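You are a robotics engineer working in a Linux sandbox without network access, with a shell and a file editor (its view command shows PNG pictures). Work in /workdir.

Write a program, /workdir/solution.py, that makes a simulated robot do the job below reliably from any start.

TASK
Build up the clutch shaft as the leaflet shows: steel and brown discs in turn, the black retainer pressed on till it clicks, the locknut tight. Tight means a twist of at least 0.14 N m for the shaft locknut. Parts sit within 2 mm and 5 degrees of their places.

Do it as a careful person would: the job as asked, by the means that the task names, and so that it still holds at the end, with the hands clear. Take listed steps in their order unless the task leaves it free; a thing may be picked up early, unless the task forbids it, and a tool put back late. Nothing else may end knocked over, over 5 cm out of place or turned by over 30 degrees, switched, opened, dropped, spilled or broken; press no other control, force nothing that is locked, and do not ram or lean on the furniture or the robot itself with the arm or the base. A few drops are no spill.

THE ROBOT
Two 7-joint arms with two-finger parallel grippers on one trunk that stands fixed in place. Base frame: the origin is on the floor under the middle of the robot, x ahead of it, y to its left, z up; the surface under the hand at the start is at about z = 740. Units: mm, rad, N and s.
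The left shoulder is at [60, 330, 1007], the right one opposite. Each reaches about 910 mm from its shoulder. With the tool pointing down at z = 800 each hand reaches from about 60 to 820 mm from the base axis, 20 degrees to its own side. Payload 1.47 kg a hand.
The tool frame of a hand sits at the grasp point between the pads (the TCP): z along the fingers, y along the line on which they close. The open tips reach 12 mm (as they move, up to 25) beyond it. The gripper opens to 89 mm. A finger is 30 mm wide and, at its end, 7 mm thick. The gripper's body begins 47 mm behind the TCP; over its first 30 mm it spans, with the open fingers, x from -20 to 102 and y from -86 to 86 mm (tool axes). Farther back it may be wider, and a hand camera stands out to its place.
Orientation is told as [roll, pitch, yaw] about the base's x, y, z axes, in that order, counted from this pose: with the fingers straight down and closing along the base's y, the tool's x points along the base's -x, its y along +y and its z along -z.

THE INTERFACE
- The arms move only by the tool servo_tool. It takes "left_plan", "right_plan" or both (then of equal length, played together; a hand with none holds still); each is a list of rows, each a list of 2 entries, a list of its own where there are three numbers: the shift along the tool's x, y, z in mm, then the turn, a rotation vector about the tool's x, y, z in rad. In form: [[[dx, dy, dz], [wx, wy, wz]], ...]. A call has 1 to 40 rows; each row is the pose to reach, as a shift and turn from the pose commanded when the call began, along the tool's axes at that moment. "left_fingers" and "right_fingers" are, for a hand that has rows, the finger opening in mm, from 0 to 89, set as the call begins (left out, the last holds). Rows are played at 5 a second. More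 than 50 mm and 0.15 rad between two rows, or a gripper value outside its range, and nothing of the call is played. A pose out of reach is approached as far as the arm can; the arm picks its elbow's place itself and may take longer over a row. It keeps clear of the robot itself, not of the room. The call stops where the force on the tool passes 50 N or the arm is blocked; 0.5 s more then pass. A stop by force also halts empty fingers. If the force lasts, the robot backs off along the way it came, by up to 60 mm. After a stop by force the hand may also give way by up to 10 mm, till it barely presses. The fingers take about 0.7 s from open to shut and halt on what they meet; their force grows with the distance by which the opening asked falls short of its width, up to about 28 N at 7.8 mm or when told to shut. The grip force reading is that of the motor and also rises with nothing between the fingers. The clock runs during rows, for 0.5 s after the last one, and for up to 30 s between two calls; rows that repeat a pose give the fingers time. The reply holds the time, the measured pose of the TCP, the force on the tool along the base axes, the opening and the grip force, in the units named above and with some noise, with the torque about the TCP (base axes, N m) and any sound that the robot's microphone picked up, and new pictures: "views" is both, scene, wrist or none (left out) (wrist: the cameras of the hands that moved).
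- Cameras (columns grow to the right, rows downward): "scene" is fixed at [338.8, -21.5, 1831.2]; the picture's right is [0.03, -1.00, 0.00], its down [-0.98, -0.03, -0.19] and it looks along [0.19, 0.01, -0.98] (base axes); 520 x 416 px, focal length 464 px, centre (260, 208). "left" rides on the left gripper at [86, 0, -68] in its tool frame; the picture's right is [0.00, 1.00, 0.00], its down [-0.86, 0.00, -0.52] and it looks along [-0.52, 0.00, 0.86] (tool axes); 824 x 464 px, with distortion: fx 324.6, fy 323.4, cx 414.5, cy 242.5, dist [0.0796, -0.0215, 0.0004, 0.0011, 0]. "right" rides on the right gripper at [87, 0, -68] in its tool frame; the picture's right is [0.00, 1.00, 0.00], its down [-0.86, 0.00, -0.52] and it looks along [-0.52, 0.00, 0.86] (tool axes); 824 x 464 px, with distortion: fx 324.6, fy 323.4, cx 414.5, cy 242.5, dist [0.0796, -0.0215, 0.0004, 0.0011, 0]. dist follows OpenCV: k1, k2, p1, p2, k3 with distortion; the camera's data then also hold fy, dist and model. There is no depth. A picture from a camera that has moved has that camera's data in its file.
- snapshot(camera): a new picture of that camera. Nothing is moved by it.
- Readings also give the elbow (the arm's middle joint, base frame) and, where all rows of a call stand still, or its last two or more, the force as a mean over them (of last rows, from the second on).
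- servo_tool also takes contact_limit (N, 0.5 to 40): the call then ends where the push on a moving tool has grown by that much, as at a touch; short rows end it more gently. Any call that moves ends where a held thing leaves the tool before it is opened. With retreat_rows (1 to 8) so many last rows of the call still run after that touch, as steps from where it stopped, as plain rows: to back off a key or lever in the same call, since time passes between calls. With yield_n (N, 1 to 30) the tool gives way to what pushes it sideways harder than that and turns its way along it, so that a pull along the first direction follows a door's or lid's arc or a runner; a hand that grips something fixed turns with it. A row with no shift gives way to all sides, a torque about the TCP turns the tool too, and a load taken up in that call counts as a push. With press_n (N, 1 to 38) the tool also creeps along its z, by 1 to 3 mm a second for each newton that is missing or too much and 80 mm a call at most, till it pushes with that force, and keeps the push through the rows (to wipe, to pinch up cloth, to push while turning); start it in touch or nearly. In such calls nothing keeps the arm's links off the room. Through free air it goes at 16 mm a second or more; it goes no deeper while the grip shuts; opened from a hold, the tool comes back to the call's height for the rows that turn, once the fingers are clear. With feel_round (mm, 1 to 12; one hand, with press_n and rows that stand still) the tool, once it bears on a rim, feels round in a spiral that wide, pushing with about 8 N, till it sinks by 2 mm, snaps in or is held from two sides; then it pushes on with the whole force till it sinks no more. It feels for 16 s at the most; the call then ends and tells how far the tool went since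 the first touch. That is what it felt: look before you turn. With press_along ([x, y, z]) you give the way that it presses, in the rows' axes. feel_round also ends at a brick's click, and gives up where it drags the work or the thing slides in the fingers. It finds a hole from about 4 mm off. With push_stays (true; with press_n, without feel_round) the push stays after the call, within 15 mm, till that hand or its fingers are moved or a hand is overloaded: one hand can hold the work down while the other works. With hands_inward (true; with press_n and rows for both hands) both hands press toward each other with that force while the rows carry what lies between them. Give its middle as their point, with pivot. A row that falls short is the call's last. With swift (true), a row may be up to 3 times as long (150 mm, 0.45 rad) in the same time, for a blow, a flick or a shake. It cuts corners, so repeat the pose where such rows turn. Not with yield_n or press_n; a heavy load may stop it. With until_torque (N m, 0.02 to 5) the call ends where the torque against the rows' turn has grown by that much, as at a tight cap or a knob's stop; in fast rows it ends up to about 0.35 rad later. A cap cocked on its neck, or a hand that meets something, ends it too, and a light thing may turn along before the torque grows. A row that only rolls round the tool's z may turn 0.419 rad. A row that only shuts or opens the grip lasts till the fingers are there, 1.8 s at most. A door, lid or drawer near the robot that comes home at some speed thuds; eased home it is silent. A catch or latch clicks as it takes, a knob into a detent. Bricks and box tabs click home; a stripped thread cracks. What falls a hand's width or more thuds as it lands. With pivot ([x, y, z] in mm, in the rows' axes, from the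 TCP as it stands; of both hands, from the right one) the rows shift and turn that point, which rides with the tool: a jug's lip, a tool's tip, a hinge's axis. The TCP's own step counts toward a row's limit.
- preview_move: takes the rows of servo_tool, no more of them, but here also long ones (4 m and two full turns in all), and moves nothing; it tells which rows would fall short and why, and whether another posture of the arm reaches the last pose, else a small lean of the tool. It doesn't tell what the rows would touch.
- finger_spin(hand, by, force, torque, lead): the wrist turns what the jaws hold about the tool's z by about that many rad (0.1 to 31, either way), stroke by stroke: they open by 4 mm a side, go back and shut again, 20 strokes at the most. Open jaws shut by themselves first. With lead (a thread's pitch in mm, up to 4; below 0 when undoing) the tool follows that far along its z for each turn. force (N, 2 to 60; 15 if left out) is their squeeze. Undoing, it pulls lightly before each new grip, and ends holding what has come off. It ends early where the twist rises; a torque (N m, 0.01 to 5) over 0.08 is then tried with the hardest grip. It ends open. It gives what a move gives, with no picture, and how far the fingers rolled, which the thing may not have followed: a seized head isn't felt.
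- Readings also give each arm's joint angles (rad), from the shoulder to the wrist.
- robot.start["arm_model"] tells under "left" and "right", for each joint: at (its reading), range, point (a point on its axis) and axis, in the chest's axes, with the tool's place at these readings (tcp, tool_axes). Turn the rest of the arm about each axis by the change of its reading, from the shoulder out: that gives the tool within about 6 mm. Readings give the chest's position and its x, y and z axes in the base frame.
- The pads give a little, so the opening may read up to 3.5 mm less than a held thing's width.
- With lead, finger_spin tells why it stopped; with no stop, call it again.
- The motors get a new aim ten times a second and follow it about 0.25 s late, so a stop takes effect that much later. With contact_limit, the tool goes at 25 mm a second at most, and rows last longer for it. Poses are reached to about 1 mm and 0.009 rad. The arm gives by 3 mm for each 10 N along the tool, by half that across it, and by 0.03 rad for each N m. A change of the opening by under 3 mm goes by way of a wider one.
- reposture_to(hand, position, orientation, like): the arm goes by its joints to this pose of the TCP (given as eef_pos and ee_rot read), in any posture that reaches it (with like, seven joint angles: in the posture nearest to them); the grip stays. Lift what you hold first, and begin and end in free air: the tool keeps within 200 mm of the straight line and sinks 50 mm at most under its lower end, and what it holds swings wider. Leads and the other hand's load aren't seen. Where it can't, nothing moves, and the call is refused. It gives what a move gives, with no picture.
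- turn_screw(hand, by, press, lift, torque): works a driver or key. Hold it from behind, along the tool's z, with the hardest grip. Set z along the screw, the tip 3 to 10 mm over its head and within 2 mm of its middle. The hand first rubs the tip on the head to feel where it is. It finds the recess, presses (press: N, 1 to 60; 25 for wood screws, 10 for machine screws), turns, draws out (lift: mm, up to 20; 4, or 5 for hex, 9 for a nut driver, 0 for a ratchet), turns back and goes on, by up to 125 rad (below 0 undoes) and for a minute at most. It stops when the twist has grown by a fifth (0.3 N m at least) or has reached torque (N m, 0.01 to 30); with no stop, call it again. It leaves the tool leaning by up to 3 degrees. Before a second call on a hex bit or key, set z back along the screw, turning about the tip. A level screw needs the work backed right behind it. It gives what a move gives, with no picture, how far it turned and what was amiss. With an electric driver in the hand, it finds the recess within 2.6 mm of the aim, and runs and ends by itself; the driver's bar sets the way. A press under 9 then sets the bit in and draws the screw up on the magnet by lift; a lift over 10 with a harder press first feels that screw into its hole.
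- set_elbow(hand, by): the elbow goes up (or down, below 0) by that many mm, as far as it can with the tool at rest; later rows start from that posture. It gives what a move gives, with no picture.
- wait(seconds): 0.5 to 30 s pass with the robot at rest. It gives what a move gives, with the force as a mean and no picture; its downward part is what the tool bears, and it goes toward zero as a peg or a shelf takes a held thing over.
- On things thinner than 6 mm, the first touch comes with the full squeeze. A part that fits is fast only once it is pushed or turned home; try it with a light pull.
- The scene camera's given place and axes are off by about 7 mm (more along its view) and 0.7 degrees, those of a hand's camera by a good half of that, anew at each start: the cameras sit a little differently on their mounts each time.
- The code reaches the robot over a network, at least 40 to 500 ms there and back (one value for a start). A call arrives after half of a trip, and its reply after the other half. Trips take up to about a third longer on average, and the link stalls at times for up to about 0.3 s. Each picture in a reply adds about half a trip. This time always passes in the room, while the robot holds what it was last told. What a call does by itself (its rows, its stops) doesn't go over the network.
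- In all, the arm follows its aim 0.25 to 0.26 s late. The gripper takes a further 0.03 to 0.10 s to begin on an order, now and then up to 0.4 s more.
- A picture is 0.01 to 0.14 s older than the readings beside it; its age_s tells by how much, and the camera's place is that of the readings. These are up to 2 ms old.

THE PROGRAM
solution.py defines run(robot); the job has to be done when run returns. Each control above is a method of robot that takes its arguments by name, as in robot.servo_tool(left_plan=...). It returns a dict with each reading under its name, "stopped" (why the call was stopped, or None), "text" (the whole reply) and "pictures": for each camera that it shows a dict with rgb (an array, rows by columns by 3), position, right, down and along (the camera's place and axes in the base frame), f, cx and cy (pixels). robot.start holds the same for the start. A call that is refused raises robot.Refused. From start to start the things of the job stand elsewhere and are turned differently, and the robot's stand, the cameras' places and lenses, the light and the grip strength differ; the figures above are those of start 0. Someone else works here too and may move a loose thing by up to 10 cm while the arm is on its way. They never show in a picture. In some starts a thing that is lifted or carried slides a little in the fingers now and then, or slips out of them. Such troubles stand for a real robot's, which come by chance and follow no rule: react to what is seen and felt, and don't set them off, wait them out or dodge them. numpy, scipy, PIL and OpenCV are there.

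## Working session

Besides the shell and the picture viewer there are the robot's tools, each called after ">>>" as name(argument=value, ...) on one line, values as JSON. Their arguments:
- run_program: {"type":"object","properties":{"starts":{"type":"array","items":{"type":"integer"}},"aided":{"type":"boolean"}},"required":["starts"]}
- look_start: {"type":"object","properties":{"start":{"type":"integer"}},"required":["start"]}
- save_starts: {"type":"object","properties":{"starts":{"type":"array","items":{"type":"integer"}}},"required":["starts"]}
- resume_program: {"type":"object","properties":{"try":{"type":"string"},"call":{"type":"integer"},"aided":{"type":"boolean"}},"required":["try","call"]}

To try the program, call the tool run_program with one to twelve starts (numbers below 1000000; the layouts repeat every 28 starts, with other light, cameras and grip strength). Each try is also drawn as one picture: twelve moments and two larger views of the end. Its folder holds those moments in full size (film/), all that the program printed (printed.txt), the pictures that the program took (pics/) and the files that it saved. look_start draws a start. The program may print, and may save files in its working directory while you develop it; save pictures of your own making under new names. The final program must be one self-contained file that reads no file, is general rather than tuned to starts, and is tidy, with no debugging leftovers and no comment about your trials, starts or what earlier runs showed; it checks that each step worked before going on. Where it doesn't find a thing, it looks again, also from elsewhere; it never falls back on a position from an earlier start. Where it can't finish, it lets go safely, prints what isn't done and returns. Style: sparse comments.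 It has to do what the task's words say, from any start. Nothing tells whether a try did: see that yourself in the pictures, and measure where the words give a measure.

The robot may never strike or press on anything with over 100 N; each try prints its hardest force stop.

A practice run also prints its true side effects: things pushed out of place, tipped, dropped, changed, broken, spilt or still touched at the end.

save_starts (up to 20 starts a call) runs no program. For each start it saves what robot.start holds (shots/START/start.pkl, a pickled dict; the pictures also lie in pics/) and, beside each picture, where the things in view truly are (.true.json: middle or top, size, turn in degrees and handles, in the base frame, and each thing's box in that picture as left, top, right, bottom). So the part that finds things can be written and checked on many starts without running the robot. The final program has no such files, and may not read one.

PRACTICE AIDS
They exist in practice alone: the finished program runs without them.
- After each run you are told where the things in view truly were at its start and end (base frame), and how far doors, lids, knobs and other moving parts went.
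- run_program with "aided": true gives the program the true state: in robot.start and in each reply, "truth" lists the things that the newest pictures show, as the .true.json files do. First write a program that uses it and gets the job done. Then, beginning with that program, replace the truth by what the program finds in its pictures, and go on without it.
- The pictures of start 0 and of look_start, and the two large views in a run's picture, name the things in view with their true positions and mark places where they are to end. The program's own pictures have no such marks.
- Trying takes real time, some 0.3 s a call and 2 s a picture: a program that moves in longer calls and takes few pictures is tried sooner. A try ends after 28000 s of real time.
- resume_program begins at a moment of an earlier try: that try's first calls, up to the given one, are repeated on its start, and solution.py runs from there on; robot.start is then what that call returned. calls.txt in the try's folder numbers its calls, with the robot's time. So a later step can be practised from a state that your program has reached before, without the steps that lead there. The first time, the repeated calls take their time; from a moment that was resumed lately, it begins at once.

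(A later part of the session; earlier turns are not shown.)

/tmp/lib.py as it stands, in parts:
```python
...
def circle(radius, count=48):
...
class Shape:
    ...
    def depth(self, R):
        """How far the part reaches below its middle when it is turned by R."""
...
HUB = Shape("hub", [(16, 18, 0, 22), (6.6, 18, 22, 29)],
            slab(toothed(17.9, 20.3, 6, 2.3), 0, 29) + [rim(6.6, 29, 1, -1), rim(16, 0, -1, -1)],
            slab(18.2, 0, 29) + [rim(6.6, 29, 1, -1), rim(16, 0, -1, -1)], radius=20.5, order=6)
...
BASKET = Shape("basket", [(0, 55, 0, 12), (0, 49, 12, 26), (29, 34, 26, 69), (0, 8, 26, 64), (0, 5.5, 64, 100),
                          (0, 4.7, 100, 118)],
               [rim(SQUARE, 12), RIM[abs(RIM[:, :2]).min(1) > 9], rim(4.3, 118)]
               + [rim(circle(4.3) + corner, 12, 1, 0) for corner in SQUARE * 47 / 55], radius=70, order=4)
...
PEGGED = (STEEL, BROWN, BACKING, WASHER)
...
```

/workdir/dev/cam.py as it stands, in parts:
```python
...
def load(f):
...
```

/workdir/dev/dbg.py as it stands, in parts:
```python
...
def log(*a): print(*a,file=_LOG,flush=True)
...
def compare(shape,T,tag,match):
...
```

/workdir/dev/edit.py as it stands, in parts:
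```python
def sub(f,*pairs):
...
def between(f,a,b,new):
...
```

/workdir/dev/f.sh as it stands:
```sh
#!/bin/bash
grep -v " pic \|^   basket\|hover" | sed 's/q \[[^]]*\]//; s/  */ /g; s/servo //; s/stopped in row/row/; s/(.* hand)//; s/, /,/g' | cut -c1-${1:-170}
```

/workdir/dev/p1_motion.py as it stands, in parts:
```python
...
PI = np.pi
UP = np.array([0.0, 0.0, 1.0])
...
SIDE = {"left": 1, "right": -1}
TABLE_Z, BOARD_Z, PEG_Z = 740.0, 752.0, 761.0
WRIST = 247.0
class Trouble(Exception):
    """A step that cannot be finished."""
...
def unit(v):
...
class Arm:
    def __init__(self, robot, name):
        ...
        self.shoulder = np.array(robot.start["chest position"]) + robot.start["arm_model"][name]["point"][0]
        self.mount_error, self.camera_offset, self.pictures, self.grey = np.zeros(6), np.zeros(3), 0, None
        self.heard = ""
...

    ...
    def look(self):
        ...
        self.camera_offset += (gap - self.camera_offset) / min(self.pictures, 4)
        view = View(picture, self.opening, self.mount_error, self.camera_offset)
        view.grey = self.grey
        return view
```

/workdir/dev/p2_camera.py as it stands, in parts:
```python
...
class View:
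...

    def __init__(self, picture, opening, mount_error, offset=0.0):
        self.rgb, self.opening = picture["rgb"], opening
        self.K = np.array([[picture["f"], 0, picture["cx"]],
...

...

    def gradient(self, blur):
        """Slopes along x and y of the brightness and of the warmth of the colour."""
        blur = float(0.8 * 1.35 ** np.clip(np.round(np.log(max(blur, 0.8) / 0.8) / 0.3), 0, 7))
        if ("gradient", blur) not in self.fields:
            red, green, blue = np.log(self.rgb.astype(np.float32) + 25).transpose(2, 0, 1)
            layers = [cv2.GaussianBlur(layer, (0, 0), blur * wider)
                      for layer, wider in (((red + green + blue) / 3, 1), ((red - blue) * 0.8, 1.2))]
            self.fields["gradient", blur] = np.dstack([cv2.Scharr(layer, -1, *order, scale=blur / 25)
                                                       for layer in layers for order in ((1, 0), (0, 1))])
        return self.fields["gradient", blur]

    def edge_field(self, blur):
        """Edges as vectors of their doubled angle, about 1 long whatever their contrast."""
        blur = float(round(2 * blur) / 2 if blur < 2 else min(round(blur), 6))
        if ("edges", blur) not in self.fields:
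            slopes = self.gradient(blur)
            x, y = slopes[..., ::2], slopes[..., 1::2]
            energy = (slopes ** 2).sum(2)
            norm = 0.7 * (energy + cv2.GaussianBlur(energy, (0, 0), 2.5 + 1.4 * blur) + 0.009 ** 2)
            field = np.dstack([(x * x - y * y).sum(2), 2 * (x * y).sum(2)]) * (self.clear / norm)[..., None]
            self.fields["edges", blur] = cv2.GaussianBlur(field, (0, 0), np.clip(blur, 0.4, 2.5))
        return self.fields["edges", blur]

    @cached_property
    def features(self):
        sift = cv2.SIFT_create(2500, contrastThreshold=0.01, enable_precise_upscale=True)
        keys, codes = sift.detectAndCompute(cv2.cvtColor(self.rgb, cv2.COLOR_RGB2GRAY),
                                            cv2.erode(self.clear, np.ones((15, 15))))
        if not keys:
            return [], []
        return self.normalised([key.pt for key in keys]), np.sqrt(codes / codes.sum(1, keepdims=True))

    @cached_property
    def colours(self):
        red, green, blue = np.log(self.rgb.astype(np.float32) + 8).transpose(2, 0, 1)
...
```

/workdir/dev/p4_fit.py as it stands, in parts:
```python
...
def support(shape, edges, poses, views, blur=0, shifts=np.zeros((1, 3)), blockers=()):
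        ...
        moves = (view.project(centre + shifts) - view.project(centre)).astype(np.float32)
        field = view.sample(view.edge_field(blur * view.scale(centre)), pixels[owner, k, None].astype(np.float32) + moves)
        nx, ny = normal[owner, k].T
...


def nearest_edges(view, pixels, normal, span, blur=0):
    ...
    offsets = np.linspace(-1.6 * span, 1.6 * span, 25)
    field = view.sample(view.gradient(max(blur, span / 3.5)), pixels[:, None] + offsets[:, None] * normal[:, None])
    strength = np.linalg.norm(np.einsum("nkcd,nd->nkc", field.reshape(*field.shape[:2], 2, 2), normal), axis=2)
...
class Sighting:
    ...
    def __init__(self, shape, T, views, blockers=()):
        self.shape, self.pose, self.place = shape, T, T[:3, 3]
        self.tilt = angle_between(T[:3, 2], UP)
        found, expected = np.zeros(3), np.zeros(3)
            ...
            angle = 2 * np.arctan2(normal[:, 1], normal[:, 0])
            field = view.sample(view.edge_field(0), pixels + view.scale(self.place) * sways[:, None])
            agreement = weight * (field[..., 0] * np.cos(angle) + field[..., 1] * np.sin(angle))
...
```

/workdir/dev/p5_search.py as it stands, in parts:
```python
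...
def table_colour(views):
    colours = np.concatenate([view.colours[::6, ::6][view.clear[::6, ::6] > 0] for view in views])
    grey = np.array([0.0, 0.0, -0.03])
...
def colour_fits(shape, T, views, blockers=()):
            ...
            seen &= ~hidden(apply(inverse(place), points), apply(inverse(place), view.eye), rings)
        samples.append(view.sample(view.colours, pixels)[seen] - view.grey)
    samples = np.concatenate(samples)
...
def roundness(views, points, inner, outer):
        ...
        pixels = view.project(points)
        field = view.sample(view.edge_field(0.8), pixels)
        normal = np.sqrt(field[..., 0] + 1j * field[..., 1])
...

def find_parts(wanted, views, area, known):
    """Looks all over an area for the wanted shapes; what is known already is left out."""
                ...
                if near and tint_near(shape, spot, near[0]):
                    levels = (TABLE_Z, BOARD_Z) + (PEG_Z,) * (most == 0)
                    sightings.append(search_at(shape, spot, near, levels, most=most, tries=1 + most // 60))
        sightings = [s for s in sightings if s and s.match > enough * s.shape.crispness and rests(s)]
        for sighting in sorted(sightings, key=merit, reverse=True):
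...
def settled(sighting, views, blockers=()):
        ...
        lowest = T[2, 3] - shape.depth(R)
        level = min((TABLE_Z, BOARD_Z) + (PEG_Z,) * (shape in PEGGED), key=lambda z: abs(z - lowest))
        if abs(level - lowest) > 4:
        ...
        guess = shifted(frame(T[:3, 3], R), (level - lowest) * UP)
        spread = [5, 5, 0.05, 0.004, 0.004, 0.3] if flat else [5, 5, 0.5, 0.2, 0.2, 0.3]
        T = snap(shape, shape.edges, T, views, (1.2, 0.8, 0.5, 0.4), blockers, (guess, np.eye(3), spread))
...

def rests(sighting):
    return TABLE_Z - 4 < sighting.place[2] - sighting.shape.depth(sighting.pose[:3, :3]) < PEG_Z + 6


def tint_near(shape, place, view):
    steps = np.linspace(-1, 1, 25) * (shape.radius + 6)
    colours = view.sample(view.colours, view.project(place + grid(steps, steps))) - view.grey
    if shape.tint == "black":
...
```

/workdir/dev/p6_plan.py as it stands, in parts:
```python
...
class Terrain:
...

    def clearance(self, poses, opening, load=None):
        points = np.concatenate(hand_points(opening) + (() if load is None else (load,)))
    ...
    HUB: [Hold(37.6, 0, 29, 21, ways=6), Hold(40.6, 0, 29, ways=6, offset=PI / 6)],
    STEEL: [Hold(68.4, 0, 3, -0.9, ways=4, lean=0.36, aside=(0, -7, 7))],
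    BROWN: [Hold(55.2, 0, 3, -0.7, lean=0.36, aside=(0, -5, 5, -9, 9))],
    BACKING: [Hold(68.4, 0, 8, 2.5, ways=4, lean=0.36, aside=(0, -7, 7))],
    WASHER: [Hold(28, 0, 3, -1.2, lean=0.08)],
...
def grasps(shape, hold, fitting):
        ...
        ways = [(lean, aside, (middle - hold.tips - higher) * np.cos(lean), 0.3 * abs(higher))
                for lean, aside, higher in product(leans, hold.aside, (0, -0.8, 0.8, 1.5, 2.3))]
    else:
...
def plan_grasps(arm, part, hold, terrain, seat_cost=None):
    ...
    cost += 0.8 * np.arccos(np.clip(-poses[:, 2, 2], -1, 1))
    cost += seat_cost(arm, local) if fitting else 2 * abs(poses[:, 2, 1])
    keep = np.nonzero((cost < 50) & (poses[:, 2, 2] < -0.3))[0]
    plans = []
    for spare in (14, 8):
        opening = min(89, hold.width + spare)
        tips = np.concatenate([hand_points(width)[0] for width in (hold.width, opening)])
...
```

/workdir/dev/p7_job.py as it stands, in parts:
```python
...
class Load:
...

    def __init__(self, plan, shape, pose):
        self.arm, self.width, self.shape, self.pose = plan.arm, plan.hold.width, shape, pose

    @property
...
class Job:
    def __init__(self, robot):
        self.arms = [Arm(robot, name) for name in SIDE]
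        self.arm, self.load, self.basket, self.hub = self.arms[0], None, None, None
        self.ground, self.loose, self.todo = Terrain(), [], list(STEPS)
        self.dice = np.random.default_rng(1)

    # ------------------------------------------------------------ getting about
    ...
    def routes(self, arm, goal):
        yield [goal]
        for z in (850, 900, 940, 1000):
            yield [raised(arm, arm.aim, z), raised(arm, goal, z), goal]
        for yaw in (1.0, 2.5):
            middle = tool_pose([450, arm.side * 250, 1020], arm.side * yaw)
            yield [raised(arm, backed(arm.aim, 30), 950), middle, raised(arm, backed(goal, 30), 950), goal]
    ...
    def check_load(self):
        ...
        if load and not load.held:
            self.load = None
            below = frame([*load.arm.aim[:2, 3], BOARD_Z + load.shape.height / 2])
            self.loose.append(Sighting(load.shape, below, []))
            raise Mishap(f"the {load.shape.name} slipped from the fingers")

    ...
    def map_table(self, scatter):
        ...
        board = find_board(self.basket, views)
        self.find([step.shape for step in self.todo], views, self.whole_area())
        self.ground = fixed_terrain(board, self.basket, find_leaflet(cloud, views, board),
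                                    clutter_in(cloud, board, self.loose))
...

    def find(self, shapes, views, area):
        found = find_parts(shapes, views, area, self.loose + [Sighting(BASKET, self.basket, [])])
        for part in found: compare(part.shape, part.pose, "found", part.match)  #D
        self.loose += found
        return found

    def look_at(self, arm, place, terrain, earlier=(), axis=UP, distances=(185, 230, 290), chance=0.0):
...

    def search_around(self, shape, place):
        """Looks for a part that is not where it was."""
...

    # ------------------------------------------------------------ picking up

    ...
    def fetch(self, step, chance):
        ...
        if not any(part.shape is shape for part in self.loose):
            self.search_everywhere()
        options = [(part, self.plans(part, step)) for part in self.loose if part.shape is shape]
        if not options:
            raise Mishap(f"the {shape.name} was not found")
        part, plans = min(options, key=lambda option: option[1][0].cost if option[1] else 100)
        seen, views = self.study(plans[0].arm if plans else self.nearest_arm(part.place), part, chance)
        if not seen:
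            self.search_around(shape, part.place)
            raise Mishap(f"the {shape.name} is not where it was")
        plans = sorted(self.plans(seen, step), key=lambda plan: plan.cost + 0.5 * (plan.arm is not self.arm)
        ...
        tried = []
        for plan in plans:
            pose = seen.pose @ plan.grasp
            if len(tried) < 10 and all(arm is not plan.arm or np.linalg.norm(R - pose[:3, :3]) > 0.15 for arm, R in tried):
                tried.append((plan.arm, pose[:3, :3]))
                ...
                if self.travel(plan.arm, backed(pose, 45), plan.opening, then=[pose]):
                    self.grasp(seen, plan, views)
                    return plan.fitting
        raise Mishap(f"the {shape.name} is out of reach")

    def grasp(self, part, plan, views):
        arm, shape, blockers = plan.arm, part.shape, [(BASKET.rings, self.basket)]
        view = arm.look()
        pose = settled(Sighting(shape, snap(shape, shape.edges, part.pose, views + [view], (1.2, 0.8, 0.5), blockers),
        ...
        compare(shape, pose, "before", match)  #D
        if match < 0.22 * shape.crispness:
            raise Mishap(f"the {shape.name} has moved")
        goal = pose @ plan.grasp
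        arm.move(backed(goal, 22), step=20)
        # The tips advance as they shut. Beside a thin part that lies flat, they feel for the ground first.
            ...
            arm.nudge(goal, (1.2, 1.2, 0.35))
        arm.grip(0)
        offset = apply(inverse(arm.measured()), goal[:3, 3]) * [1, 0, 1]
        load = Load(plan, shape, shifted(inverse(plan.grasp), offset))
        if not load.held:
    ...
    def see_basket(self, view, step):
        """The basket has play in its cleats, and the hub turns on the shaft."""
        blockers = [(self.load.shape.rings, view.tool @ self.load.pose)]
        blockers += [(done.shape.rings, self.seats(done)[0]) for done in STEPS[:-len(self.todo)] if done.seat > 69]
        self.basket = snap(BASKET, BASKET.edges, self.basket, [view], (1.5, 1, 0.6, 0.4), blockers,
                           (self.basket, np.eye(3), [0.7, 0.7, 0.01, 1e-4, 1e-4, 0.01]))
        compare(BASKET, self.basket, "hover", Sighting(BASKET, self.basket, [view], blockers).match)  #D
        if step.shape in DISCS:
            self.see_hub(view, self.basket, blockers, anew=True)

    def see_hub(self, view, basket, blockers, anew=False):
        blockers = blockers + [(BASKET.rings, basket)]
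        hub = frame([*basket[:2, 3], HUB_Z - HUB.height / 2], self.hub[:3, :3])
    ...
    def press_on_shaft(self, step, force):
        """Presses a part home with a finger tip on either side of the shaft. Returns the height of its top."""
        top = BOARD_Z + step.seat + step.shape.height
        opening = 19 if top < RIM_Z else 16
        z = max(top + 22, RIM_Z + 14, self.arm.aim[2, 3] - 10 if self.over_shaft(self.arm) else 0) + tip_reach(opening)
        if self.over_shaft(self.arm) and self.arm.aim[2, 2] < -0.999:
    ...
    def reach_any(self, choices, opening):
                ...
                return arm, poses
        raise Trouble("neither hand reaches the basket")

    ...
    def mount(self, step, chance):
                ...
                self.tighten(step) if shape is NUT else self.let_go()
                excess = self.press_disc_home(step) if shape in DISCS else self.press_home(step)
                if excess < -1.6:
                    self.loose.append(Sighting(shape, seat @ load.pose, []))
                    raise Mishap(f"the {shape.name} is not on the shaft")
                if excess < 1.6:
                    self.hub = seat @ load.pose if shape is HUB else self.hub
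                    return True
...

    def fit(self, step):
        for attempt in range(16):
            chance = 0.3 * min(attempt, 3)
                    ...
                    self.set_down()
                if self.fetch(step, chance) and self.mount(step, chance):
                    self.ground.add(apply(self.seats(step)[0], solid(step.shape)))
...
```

```bash
cd /workdir/dev; cat > /tmp/e4.py <<'EOF'
from edit import *
between('p2_camera.py','    def gradient(self, blur):','    @cached_property\n    def features','''    def gradient(self, blur):
        """Slopes along x and y of the brightness and of the warmth of the colour."""
        red, green, blue = np.log(self.rgb.astype(np.float32) + 25).transpose(2, 0, 1)
        layers = [cv2.GaussianBlur(layer, (0, 0), blur * wider)
                  for layer, wider in (((red + green + blue) / 3, 1), ((red - blue) * 0.8, 1.2))]
        return np.dstack([cv2.Scharr(layer, -1, *order, scale=blur / 25) for layer in layers for order in ((1, 0), (0, 1))])

    def edge_field(self, blur):
        """Edges as vectors of their doubled angle, about 1 long whatever their contrast."""
        slopes = self.gradient(max(blur, 0.8))
        x, y = slopes[..., ::2], slopes[..., 1::2]
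        energy = (slopes ** 2).sum(2)
        norm = 0.7 * (energy + cv2.GaussianBlur(energy, (0, 0), 2.5 + 1.4 * blur) + 0.009 ** 2)
        field = np.dstack([(x * x - y * y).sum(2), 2 * (x * y).sum(2)]) * (self.clear / norm)[..., None]
        return cv2.GaussianBlur(field, (0, 0), np.clip(blur, 0.4, 2.5))

    def stored(self, make, blur, pixels):
        """Samples a field that is kept as 16-bit integers, to save memory."""
        if (make.__name__, blur) not in self.fields:
            self.fields[make.__name__, blur] = np.round(make(blur) * 1e4).astype(np.int16)
        return self.sample(self.fields[make.__name__, blur], pixels) * np.float32(1e-4)

    def slopes(self, blur, pixels):
        return self.stored(self.gradient, 0.8 * 1.35 ** min(round(np.log(max(blur, 0.8) / 0.8) / 0.3), 7), pixels)

    def edges(self, blur, pixels):
        return self.stored(self.edge_field, round(2 * blur) / 2 if blur < 2 else min(round(blur), 6), pixels)

    def colours(self, pixels):
        """Logarithms of green, and of red and blue over green, against the grey of the table."""
        red, green, blue = np.moveaxis(np.log(self.sample(self.rgb, pixels) + 8.0), -1, 0)
        return np.stack([green, red - green, blue - green], -1) - self.grey

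''')
between('p2_camera.py','    @cached_property\n    def colours','    @cached_property\n    def clear','')
sub('p2_camera.py','offset=0.0):\n        self.rgb, self.opening = picture["rgb"], opening','offset=0.0, grey=0.0):\n        self.rgb, self.opening, self.grey = np.ascontiguousarray(picture["rgb"]), opening, grey')
sub('p1_motion.py','''        view = View(picture, self.opening, self.mount_error, self.camera_offset)
        view.grey = self.grey
        return view
''','''        return View(picture, self.opening, self.mount_error, self.camera_offset, self.grey)
''','np.zeros(3), 0, None','np.zeros(3), 0, 0.0')
sub('p4_fit.py','view.sample(view.edge_field(blur * view.scale(centre)), pixels','view.edges(blur * view.scale(centre), pixels',
'view.sample(view.gradient(max(blur, span / 3.5)), pixels','view.slopes(max(blur, span / 3.5), pixels',
'view.sample(view.edge_field(0), pixels','view.edges(0, pixels')
sub('p5_search.py','view.sample(view.edge_field(0.8), pixels)','view.edges(0.8, pixels)',
'view.colours[::6, ::6][view.clear[::6, ::6] > 0] for view','view.colours(6 * np.argwhere(view.clear.T[::6, ::6])) + view.grey for view',
'view.sample(view.colours, pixels)[seen] - view.grey','view.colours(pixels)[seen]',
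'view.sample(view.colours, view.project(place + grid(steps, steps))) - view.grey','view.colours(view.project(place + grid(steps, steps)))',
'def find_parts(wanted, views, area, known):','def find_parts(wanted, views, area, known, levels=LEVELS, blockers=()):',
'''                    levels = (TABLE_Z, BOARD_Z) + (PEG_Z,) * (most == 0)
                    sightings.append(search_at(shape, spot, near, levels, most=most, tries=1 + most // 60))
        sightings = [s for s in sightings if s and s.match > enough * s.shape.crispness and rests(s)]''',
'''                    sightings.append(search_at(shape, spot, near, levels[:2] if most else levels, 12, most,
                                               1 + most // 60, blockers))
        sightings = [s for s in sightings if s and s.match > enough * s.shape.crispness and rests(s, levels)]''',
'''def rests(sighting):
    return TABLE_Z - 4 < sighting.place[2] - sighting.shape.depth(sighting.pose[:3, :3]) < PEG_Z + 6
''','''def rests(sighting, levels):
    return min(levels) - 5 < sighting.lowest < max(levels) + 6
''',
'level = min((TABLE_Z, BOARD_Z) + (PEG_Z,) * (shape in PEGGED), key','level = min(LEVELS if flat and shape in PEGGED else LEVELS[:2], key',
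'[5, 5, 0.5, 0.2, 0.2, 0.3]','[5, 5, 0.2, 0.2, 0.2, 0.3]')
sub('p4_fit.py','self.tilt = angle_between(T[:3, 2], UP)','self.tilt, self.lowest = angle_between(T[:3, 2], UP), T[2, 3] - shape.depth(T[:3, :3])')
sub('p1_motion.py','TABLE_Z, BOARD_Z, PEG_Z = 740.0, 752.0, 761.0','LEVELS = TABLE_Z, BOARD_Z, PEG_Z = 740.0, 752.0, 761.0')
sub('p6_plan.py','Hold(68.4, 0, 3, -0.9, ways=4, lean=0.36, aside=(0, -7, 7))]','Hold(68.4, 0, 3, -1.4, ways=4, lean=0.36, aside=(0, -7, 7)), Hold(55.6, 0, 3, ways=4, offset=PI / 4)]',
'Hold(55.2, 0, 3, -0.7,','Hold(55.2, 0, 3, -1.4,',
'Hold(68.4, 0, 8, 2.5, ways=4, lean=0.36, aside=(0, -7, 7))]','Hold(68.4, 0, 8, 2.5, ways=4, lean=0.36, aside=(0, -7, 7)), Hold(55.6, 0, 8, ways=4, offset=PI / 4)]',
'(0, -0.8, 0.8, 1.5, 2.3)','(0, -0.8, -1.6, 0.8, 1.5, 2.3)',
'''    cost += seat_cost(arm, local) if fitting else 2 * abs(poses[:, 2, 1])
''','''    cost += seat_cost(arm, local) if fitting else 2 * abs(poses[:, 2, 1])
    if part.shape.height < 4:
        deep = tip_reach(hold.width) + (local[:, :3, 2] * local[:, :3, 3]).sum(1)
        cost += 0.5 * np.maximum(0, 2.6 + np.minimum(2, 6 * (np.sin(part.tilt) + abs(local[:, 2, 0]))) - deep)
''')
sub('p7_job.py',
'''        self.arm, self.load, self.basket, self.hub = self.arms[0], None, None, None
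        self.ground, self.loose, self.todo = Terrain(), [], list(STEPS)
''','''        self.arm, self.load, self.basket, self.hub = self.arms[0], None, None, None
        self.ground, self.loose, self.todo = Terrain(), [], list(STEPS)
        self.lost_at, self.unseen, self.misses = None, [], 0
''',
'''    def __init__(self, plan, shape, pose):
        self.arm, self.width, self.shape, self.pose = plan.arm, plan.hold.width, shape, pose
''','''    def __init__(self, plan, part, pose):
        self.arm, self.width, self.shape, self.origin, self.pose = plan.arm, plan.hold.width, part.shape, part.place, pose
''','Load(plan, shape, shifted','Load(plan, part, shifted',
'''        yield [goal]
        for z in (850''','''        yield [goal]
        way = (goal - arm.aim)[:3, 3] * [1, 1, 0]
        if goal[2, 3] > arm.aim[2, 3]:
            yield [shifted(goal, -unit(way) * min(80, np.linalg.norm(way))), goal]
        for z in (850''',
'''            self.load = None
            below = frame([*load.arm.aim[:2, 3], BOARD_Z + load.shape.height / 2])
            self.loose.append(Sighting(load.shape, below, []))
''','''            way = (load.origin - load.arm.aim[:3, 3]) * [1, 1, 0]
            self.load, self.lost_at = None, load.arm.aim[:3, 3] + unit(way) * min(100, 0.6 * np.linalg.norm(way))
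            load.arm.move(shifted(load.arm.aim, 3 * UP), rest=3, fingers=load.width + 7)
''',
'''        self.find([step.shape for step in self.todo], views, self.whole_area())
        self.ground''','''        self.hub = frame([*basket.place[:2], HUB_Z - HUB.height / 2])
        self.loose = self.find([step.shape for step in self.todo], views, self.whole_area())
        self.ground''',
'''    def find(self, shapes, views, area):
        found = find_parts(shapes, views, area, self.loose + [Sighting(BASKET, self.basket, [])])
        for part in found: compare(part.shape, part.pose, "found", part.match)  #D
        self.loose += found
        return found
''','''    def assembly(self):
        """What hides things near the shaft: the basket and the parts on it."""
        return [(BASKET.rings, self.basket)] + [(step.shape.rings, self.seats(step)[0])
                                                for step in STEPS[:-len(self.todo)] if step.seat + step.shape.height > 64]

    def find(self, shapes, views, area, levels=LEVELS):
        """Looks for parts, but not where others lie or where a close look has twice shown nothing."""
        mirages = [a for a, b in combinations(self.unseen, 2) if distance(a.pose, b.pose) < 8]
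        basket = [Sighting(BASKET, self.basket, [])] * (levels is LEVELS)
        found = find_parts(shapes, views, area, self.loose + mirages + basket, levels, self.assembly())
        for part in found: compare(part.shape, part.pose, "found", part.match)  #D
        return found
''')
between('p7_job.py','    def search_around(','    # ------------------------------------------------------------ picking up','''    def pictures(self, arm, spots, distances, chance):
        views = []
        for spot in spots:
            view = self.look_at(arm, spot, self.terrain(), views[-4:], distances=distances, chance=chance)
            views += [view] if view else []
        return views

    def search_around(self, shape, place):
        """Looks for a part that is not where it was."""
        spots = [np.r_[place[:2] + offset, BOARD_Z] for offset in ((0, 0), (0, 0), (70, 60), (70, -60), (-70, 0))]
        views, steps = self.pictures(self.nearest_arm(place), spots, (270, 320), 0.5), np.arange(-170, 170, 2.0)
        found = views and self.find([shape], views, grid(place[0] + steps, place[1] + steps, BOARD_Z + 3))
        if not any(part.match > 0.45 * shape.crispness for part in found) and np.linalg.norm((place - self.basket[:3, 3])[:2]) < 170:
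            found += self.search_basket(shape)
        self.loose += sorted(found, key=lambda part: part.match)[-1:]
        return bool(found)

    def search_basket(self, shape):
        """Looks for a part that has fallen onto the basket or against it."""
        middle, steps = self.basket[:3, 3], np.arange(-110, 110, 2.0)
        views, found = self.pictures(self.arm, [middle - 20 * UP] * 5, (210, 250), 0.5), []
        top = max([RIM_Z] + [BOARD_Z + step.seat + step.shape.height for step in STEPS[:-len(self.todo)]])
        for levels in ((BOARD_Z, BOARD_Z + 12), (BOARD_Z + 26,), (RIM_Z - 8, RIM_Z + 2), (top, top + 10)):
            found += views and self.find([shape], views, grid(middle[0] + steps, middle[1] + steps, levels[0] + 10), levels)
        return [part for part in found if part.match > 0.3 * shape.crispness
                and (np.linalg.norm((part.place - middle)[:2]) > 4 or part.lowest > top + 2)
                and self.ground.sunk(apply(part.pose, shape.face)) < 0.3]

    def search_everywhere(self):
        views = []
        for arm in sorted(self.arms, key=lambda arm: arm is not self.arm):
            spots = [np.array([x, self.basket[1, 3] + arm.side * y, BOARD_Z]) for x, y in product((420, 610, 800), (70, 230, 390))]
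            views += self.pictures(arm, spots, (270, 320), 1.5)
        self.loose = []
        self.loose = self.find([step.shape for step in self.todo], views, self.whole_area())

    def study(self, arm, part, chance):
        """Sees a part from close by. Returns the new sighting, if the part is still there, and the pictures."""
        views, shape, blockers = [], part.shape, self.assembly()
        for _ in range(2):
            view = self.look_at(arm, part.place, self.terrain(part), views, part.pose[:3, 2], chance=chance)
            views += [view] if view else []
        self.loose.remove(part)
        levels = LEVELS if part.lowest < PEG_Z + 4 else (part.lowest,)
        seen = views and search_at(shape, part.place, views, levels, within=14, tries=4, blockers=blockers)
        again = views and polish(shape, part.pose, views, blockers)
        if again and colour_fits(shape, again.pose, views, blockers) and (not seen or merit(again) > merit(seen)):
            seen = again
        if seen: compare(shape, seen.pose, "close", seen.match)  #D
        if not seen or seen.match < 0.36 * shape.crispness or not rests(seen, levels):
            self.unseen.append(part)
            return None, views
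        self.loose.append(settled(seen, views, blockers))
        return self.loose[-1], views

''')
sub('p6_plan.py','''    def clearance(self''','''    def sunk(self, points):
        """The share of the points that are inside the terrain."""
        return (points[:, 2] < self.under(points, self.heights) - 4).mean()

    def clearance(self''')
sub('p7_job.py','''        if not seen:
            self.search_around(shape, part.place)
            raise''','''        if not seen:
            self.lost_at = part.place
            raise''',
'''            self.search_everywhere()
        options''','''            self.search_everywhere()
        if not any(part.shape is shape for part in self.loose):
            self.lost_at = self.basket[:3, 3]
            raise Mishap(f"the {shape.name} was not found")
        options''',
'''        if not options:
            raise Mishap(f"the {shape.name} was not found")
''','',
'''        for plan in plans:
            pose = seen.pose @ plan.grasp
''','''        for plan in plans * (self.misses < 3):
            pose = seen.pose @ plan.grasp
''',
'''                    self.grasp(seen, plan, views)
                    return plan.fitting
        raise Mishap(f"the {shape.name} is out of reach")
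''','''                    self.misses += 1
                    self.grasp(seen, plan, views)
                    self.misses = 0
                    return plan.fitting
        self.misses = 0
        self.drag(seen)
        raise Mishap(f"the {shape.name} could not be gripped where it lay")

    def drag(self, part):
        """Slides a part to where there is more room or reach, with a corner of the shut fingers pressed on its middle."""
        terrain, points = self.terrain(part), apply(part.pose, solid(part.shape))
        around = np.concatenate([circle(part.shape.radius + gap, 24) for gap in (8, 20)])
        moves = []
        for way, length in product(np.c_[circle(1, 16), np.zeros(16)], (30, 60, 90, 120)):
            front = points[(points - part.place) @ way > 0.3 * part.shape.radius]
            swept = front + way * np.arange(6, length + 8, 3)[:, None, None]
            if terrain.under(swept, terrain.heights).max() < max(part.lowest + 2.5, terrain.under(part.place, terrain.heights) + 1):
                end = part.place + length * way
                level = terrain.under(end, terrain.heights)
                uneven = abs(terrain.under(end[:2] + around, terrain.heights) - level) > 2
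                reach = max(arm.slack(tool_pose(end + 30 * UP)) for arm in self.arms)
                moves.append((3 * uneven.mean() + max(0, 35 - reach) / 15 + length / 200 + 0.3 * self.dice.random(), length * way))
        move = min(moves, key=lambda move: move[0], default=(0, 0 * UP))[1]
        top, choices = np.r_[part.place[:2], points[:, 2].max()], []
        for yaw, lean in product(np.arange(0, 2 * PI, PI / 8), (0.25, -0.3, -0.5, -0.75)):
            T = tool_pose(top, yaw, lean) @ frame([-15 * np.sign(lean), 0, -tip_reach(2)])
            low = shifted(T, (part.lowest - top[2]) * UP * (part.shape.rings[0, 0] > 12))
            if terrain.above(np.array([shifted(low, s * move) for s in np.linspace(0, 1, 8)]), hand_points(2)[1]).min() > 6:
                choices.append([shifted(T, 25 * UP), T, shifted(T, move)])
        if moves and choices:
            arm, (above, start, _) = self.reach_any(choices, 2)
            log("  drag", move, arm.name, arm.split(start))  #D
            arm.move(shifted(start, 6 * UP), step=10)
            arm.move(shifted(start, (part.lowest - top[2] - 3) * UP), step=1.5, contact_limit=2.5)
            arm.move(shifted(arm.aim, move), step=4, press_n=3, press_along=(-arm.aim[2, :3]).tolist())
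            arm.resync()
            arm.move(shifted(arm.aim, 40 * UP), step=10)
            self.loose[self.loose.index(part)] = Sighting(part.shape, shifted(part.pose, move), [])
''',
'''        arm, shape, blockers = plan.arm, part.shape, [(BASKET.rings, self.basket)]
''','''        arm, shape, blockers = plan.arm, part.shape, self.assembly()
''',
'''        if match < 0.22 * shape.crispness:
            raise Mishap(f"the {shape.name} has moved")
        goal = pose @ plan.grasp
''','''        hazy = match < 0.22 * shape.crispness
        if hazy and self.misses == 1:
            raise Mishap(f"the {shape.name} seems to have moved")
        goal = (part.pose if hazy else pose) @ plan.grasp
''',
'''        arm.grip(0)
        offset''','''        arm.grip(plan.hold.width - 13)
        offset''',
'''            arm.grip(0)
            load.pose''','''            arm.grip(load.width - 13)
            load.pose''',
'''        blockers = [(self.load.shape.rings, view.tool @ self.load.pose)]
        blockers += [(done.shape.rings, self.seats(done)[0]) for done in STEPS[:-len(self.todo)] if done.seat > 69]
''','''        blockers = [(self.load.shape.rings, view.tool @ self.load.pose)] + self.assembly()[3:]
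''',
'''        raise Trouble("neither hand reaches the basket")''','''        raise Mishap("neither hand gets there")''',
'''                excess = self.press_disc_home(step) if shape in DISCS else self.press_home(step)
                if excess < -1.6:
                    self.loose.append(Sighting(shape, seat @ load.pose, []))
                    raise Mishap(f"the {shape.name} is not on the shaft")
                if excess < 1.6:
''','''                self.lost_at = self.basket[:3, 3]
                excess = self.press_home(step)
                if excess < -1.6:
                    raise Mishap(f"the {shape.name} is not on the shaft")
                self.lost_at = None
                if excess < 1.6:
''',
'''        top = BOARD_Z + step.seat + step.shape.height
        for attempt in range(4):
            excess = self.press_on_shaft''','''        if step.shape in DISCS:
            return self.press_disc_home(step)
        top = BOARD_Z + step.seat + step.shape.height
        for attempt in range(4):
            excess = self.press_on_shaft''',
'''    def fit(self, step):
        for attempt in range(16):''','''    def recover(self, step):
        """Looks for a part that was lost. Tells whether it has ended up on its seat."""
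        place, found = self.lost_at, self.search_around(step.shape, self.lost_at)
        near = np.linalg.norm((place - self.basket[:3, 3])[:2]) < 130
        seated = near and not found and abs(self.press_home(step)) < 1.6
        self.lost_at = None
        return seated

    def fit(self, step):
        self.unseen = []
        for attempt in range(20):''',
'''                if self.fetch(step, chance) and self.mount(step, chance):''','''                if self.lost_at is not None and self.recover(step) or self.fetch(step, chance) and self.mount(step, chance):''')
EOF
PYTHONPATH=. python /tmp/e4.py; ./build.sh; OMP_NUM_THREADS=1 python t_mem.py 024_start26 | cut -c1-200
```

```text
1986 ../solution.py
start 150
cal 221 2.059475442
cal 230 4.097526503999999
basket 400 8.095419524 [554.71  30.56 810.77] 0.6048073479590959
parts 680 39.191250128 15 [0.25 0.49 0.59 0.59 0.59 0.62 0.63 0.63 0.69 0.7  0.71 0.72 0.75 0.75 0.79]
Counter({('edge_field', 1.0): 16, ('gradient', 0.8): 16, ('edge_field', 0.0): 16, ('edge_field', 0.5): 16, ('edge_field', 2.0): 16, ('gradient', 1.9683000000000004): 16, ('edge_field', 1.5): 13, ('gra
```

```bash
cd /workdir; wc -l dev/p*.py; cat dev/build.sh; ls; ls dev
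```

```text
   266 dev/p1_motion.py
   173 dev/p2_camera.py
   123 dev/p3_shapes.py
   150 dev/p4_fit.py
   198 dev/p5_search.py
   235 dev/p6_plan.py
   774 dev/p7_job.py
     9 dev/pm.py
  1928 total
#!/bin/bash
# build.sh [final | RUNDIR N]   (N = parts still to do, for resume_program at the call logged by KEEP N)
cd /workdir/dev
if [ "$1" = final ]; then cat p[0-9]_*.py | grep -v '#D$' | sed 's/#F //' > ../solution.py; else cat p[0-9]_*.py dbg.py > ../solution.py
[ -n "$2" ] && echo "RESUME='/workdir/runs/$1/state$2.pkl'" >> ../solution.py && grep "KEEP $2 " ../runs/$1/log.txt; fi
python -m py_compile ../solution.py && wc -l ../solution.py; rm -rf ../__pycache__
dev
pics
runs
shots
solution.py
start0
ba.py
base.py
build.sh
cam.py
collect.py
data.py
dbg.py
dig.sh
edit.py
exp.py
f.sh
last.sh
m.png
m2.png
meas.py
mont.py
p1_motion.py
p2_camera.py
p3_shapes.py
p4_fit.py
p5_search.py
p6_plan.py
p7_job.py
pm.py
sh.py
sv.py
t_br.py
t_cal.py
t_cal2.py
t_cal3.py
t_cl.py
t_close.py
t_cloud.py
t_col.py
t_crop.py
t_dims.py
t_find.py
t_finger.py
t_fit0.py
t_fp.py
t_lat.py
t_mem.py
t_nut.py
t_plan.py
t_pv.py
t_pv2.py
t_spots.py
t_w.py
t_z.py
x_lat.py
x_one.py
x_rub.py
x_slot.py
x_wall.py
```

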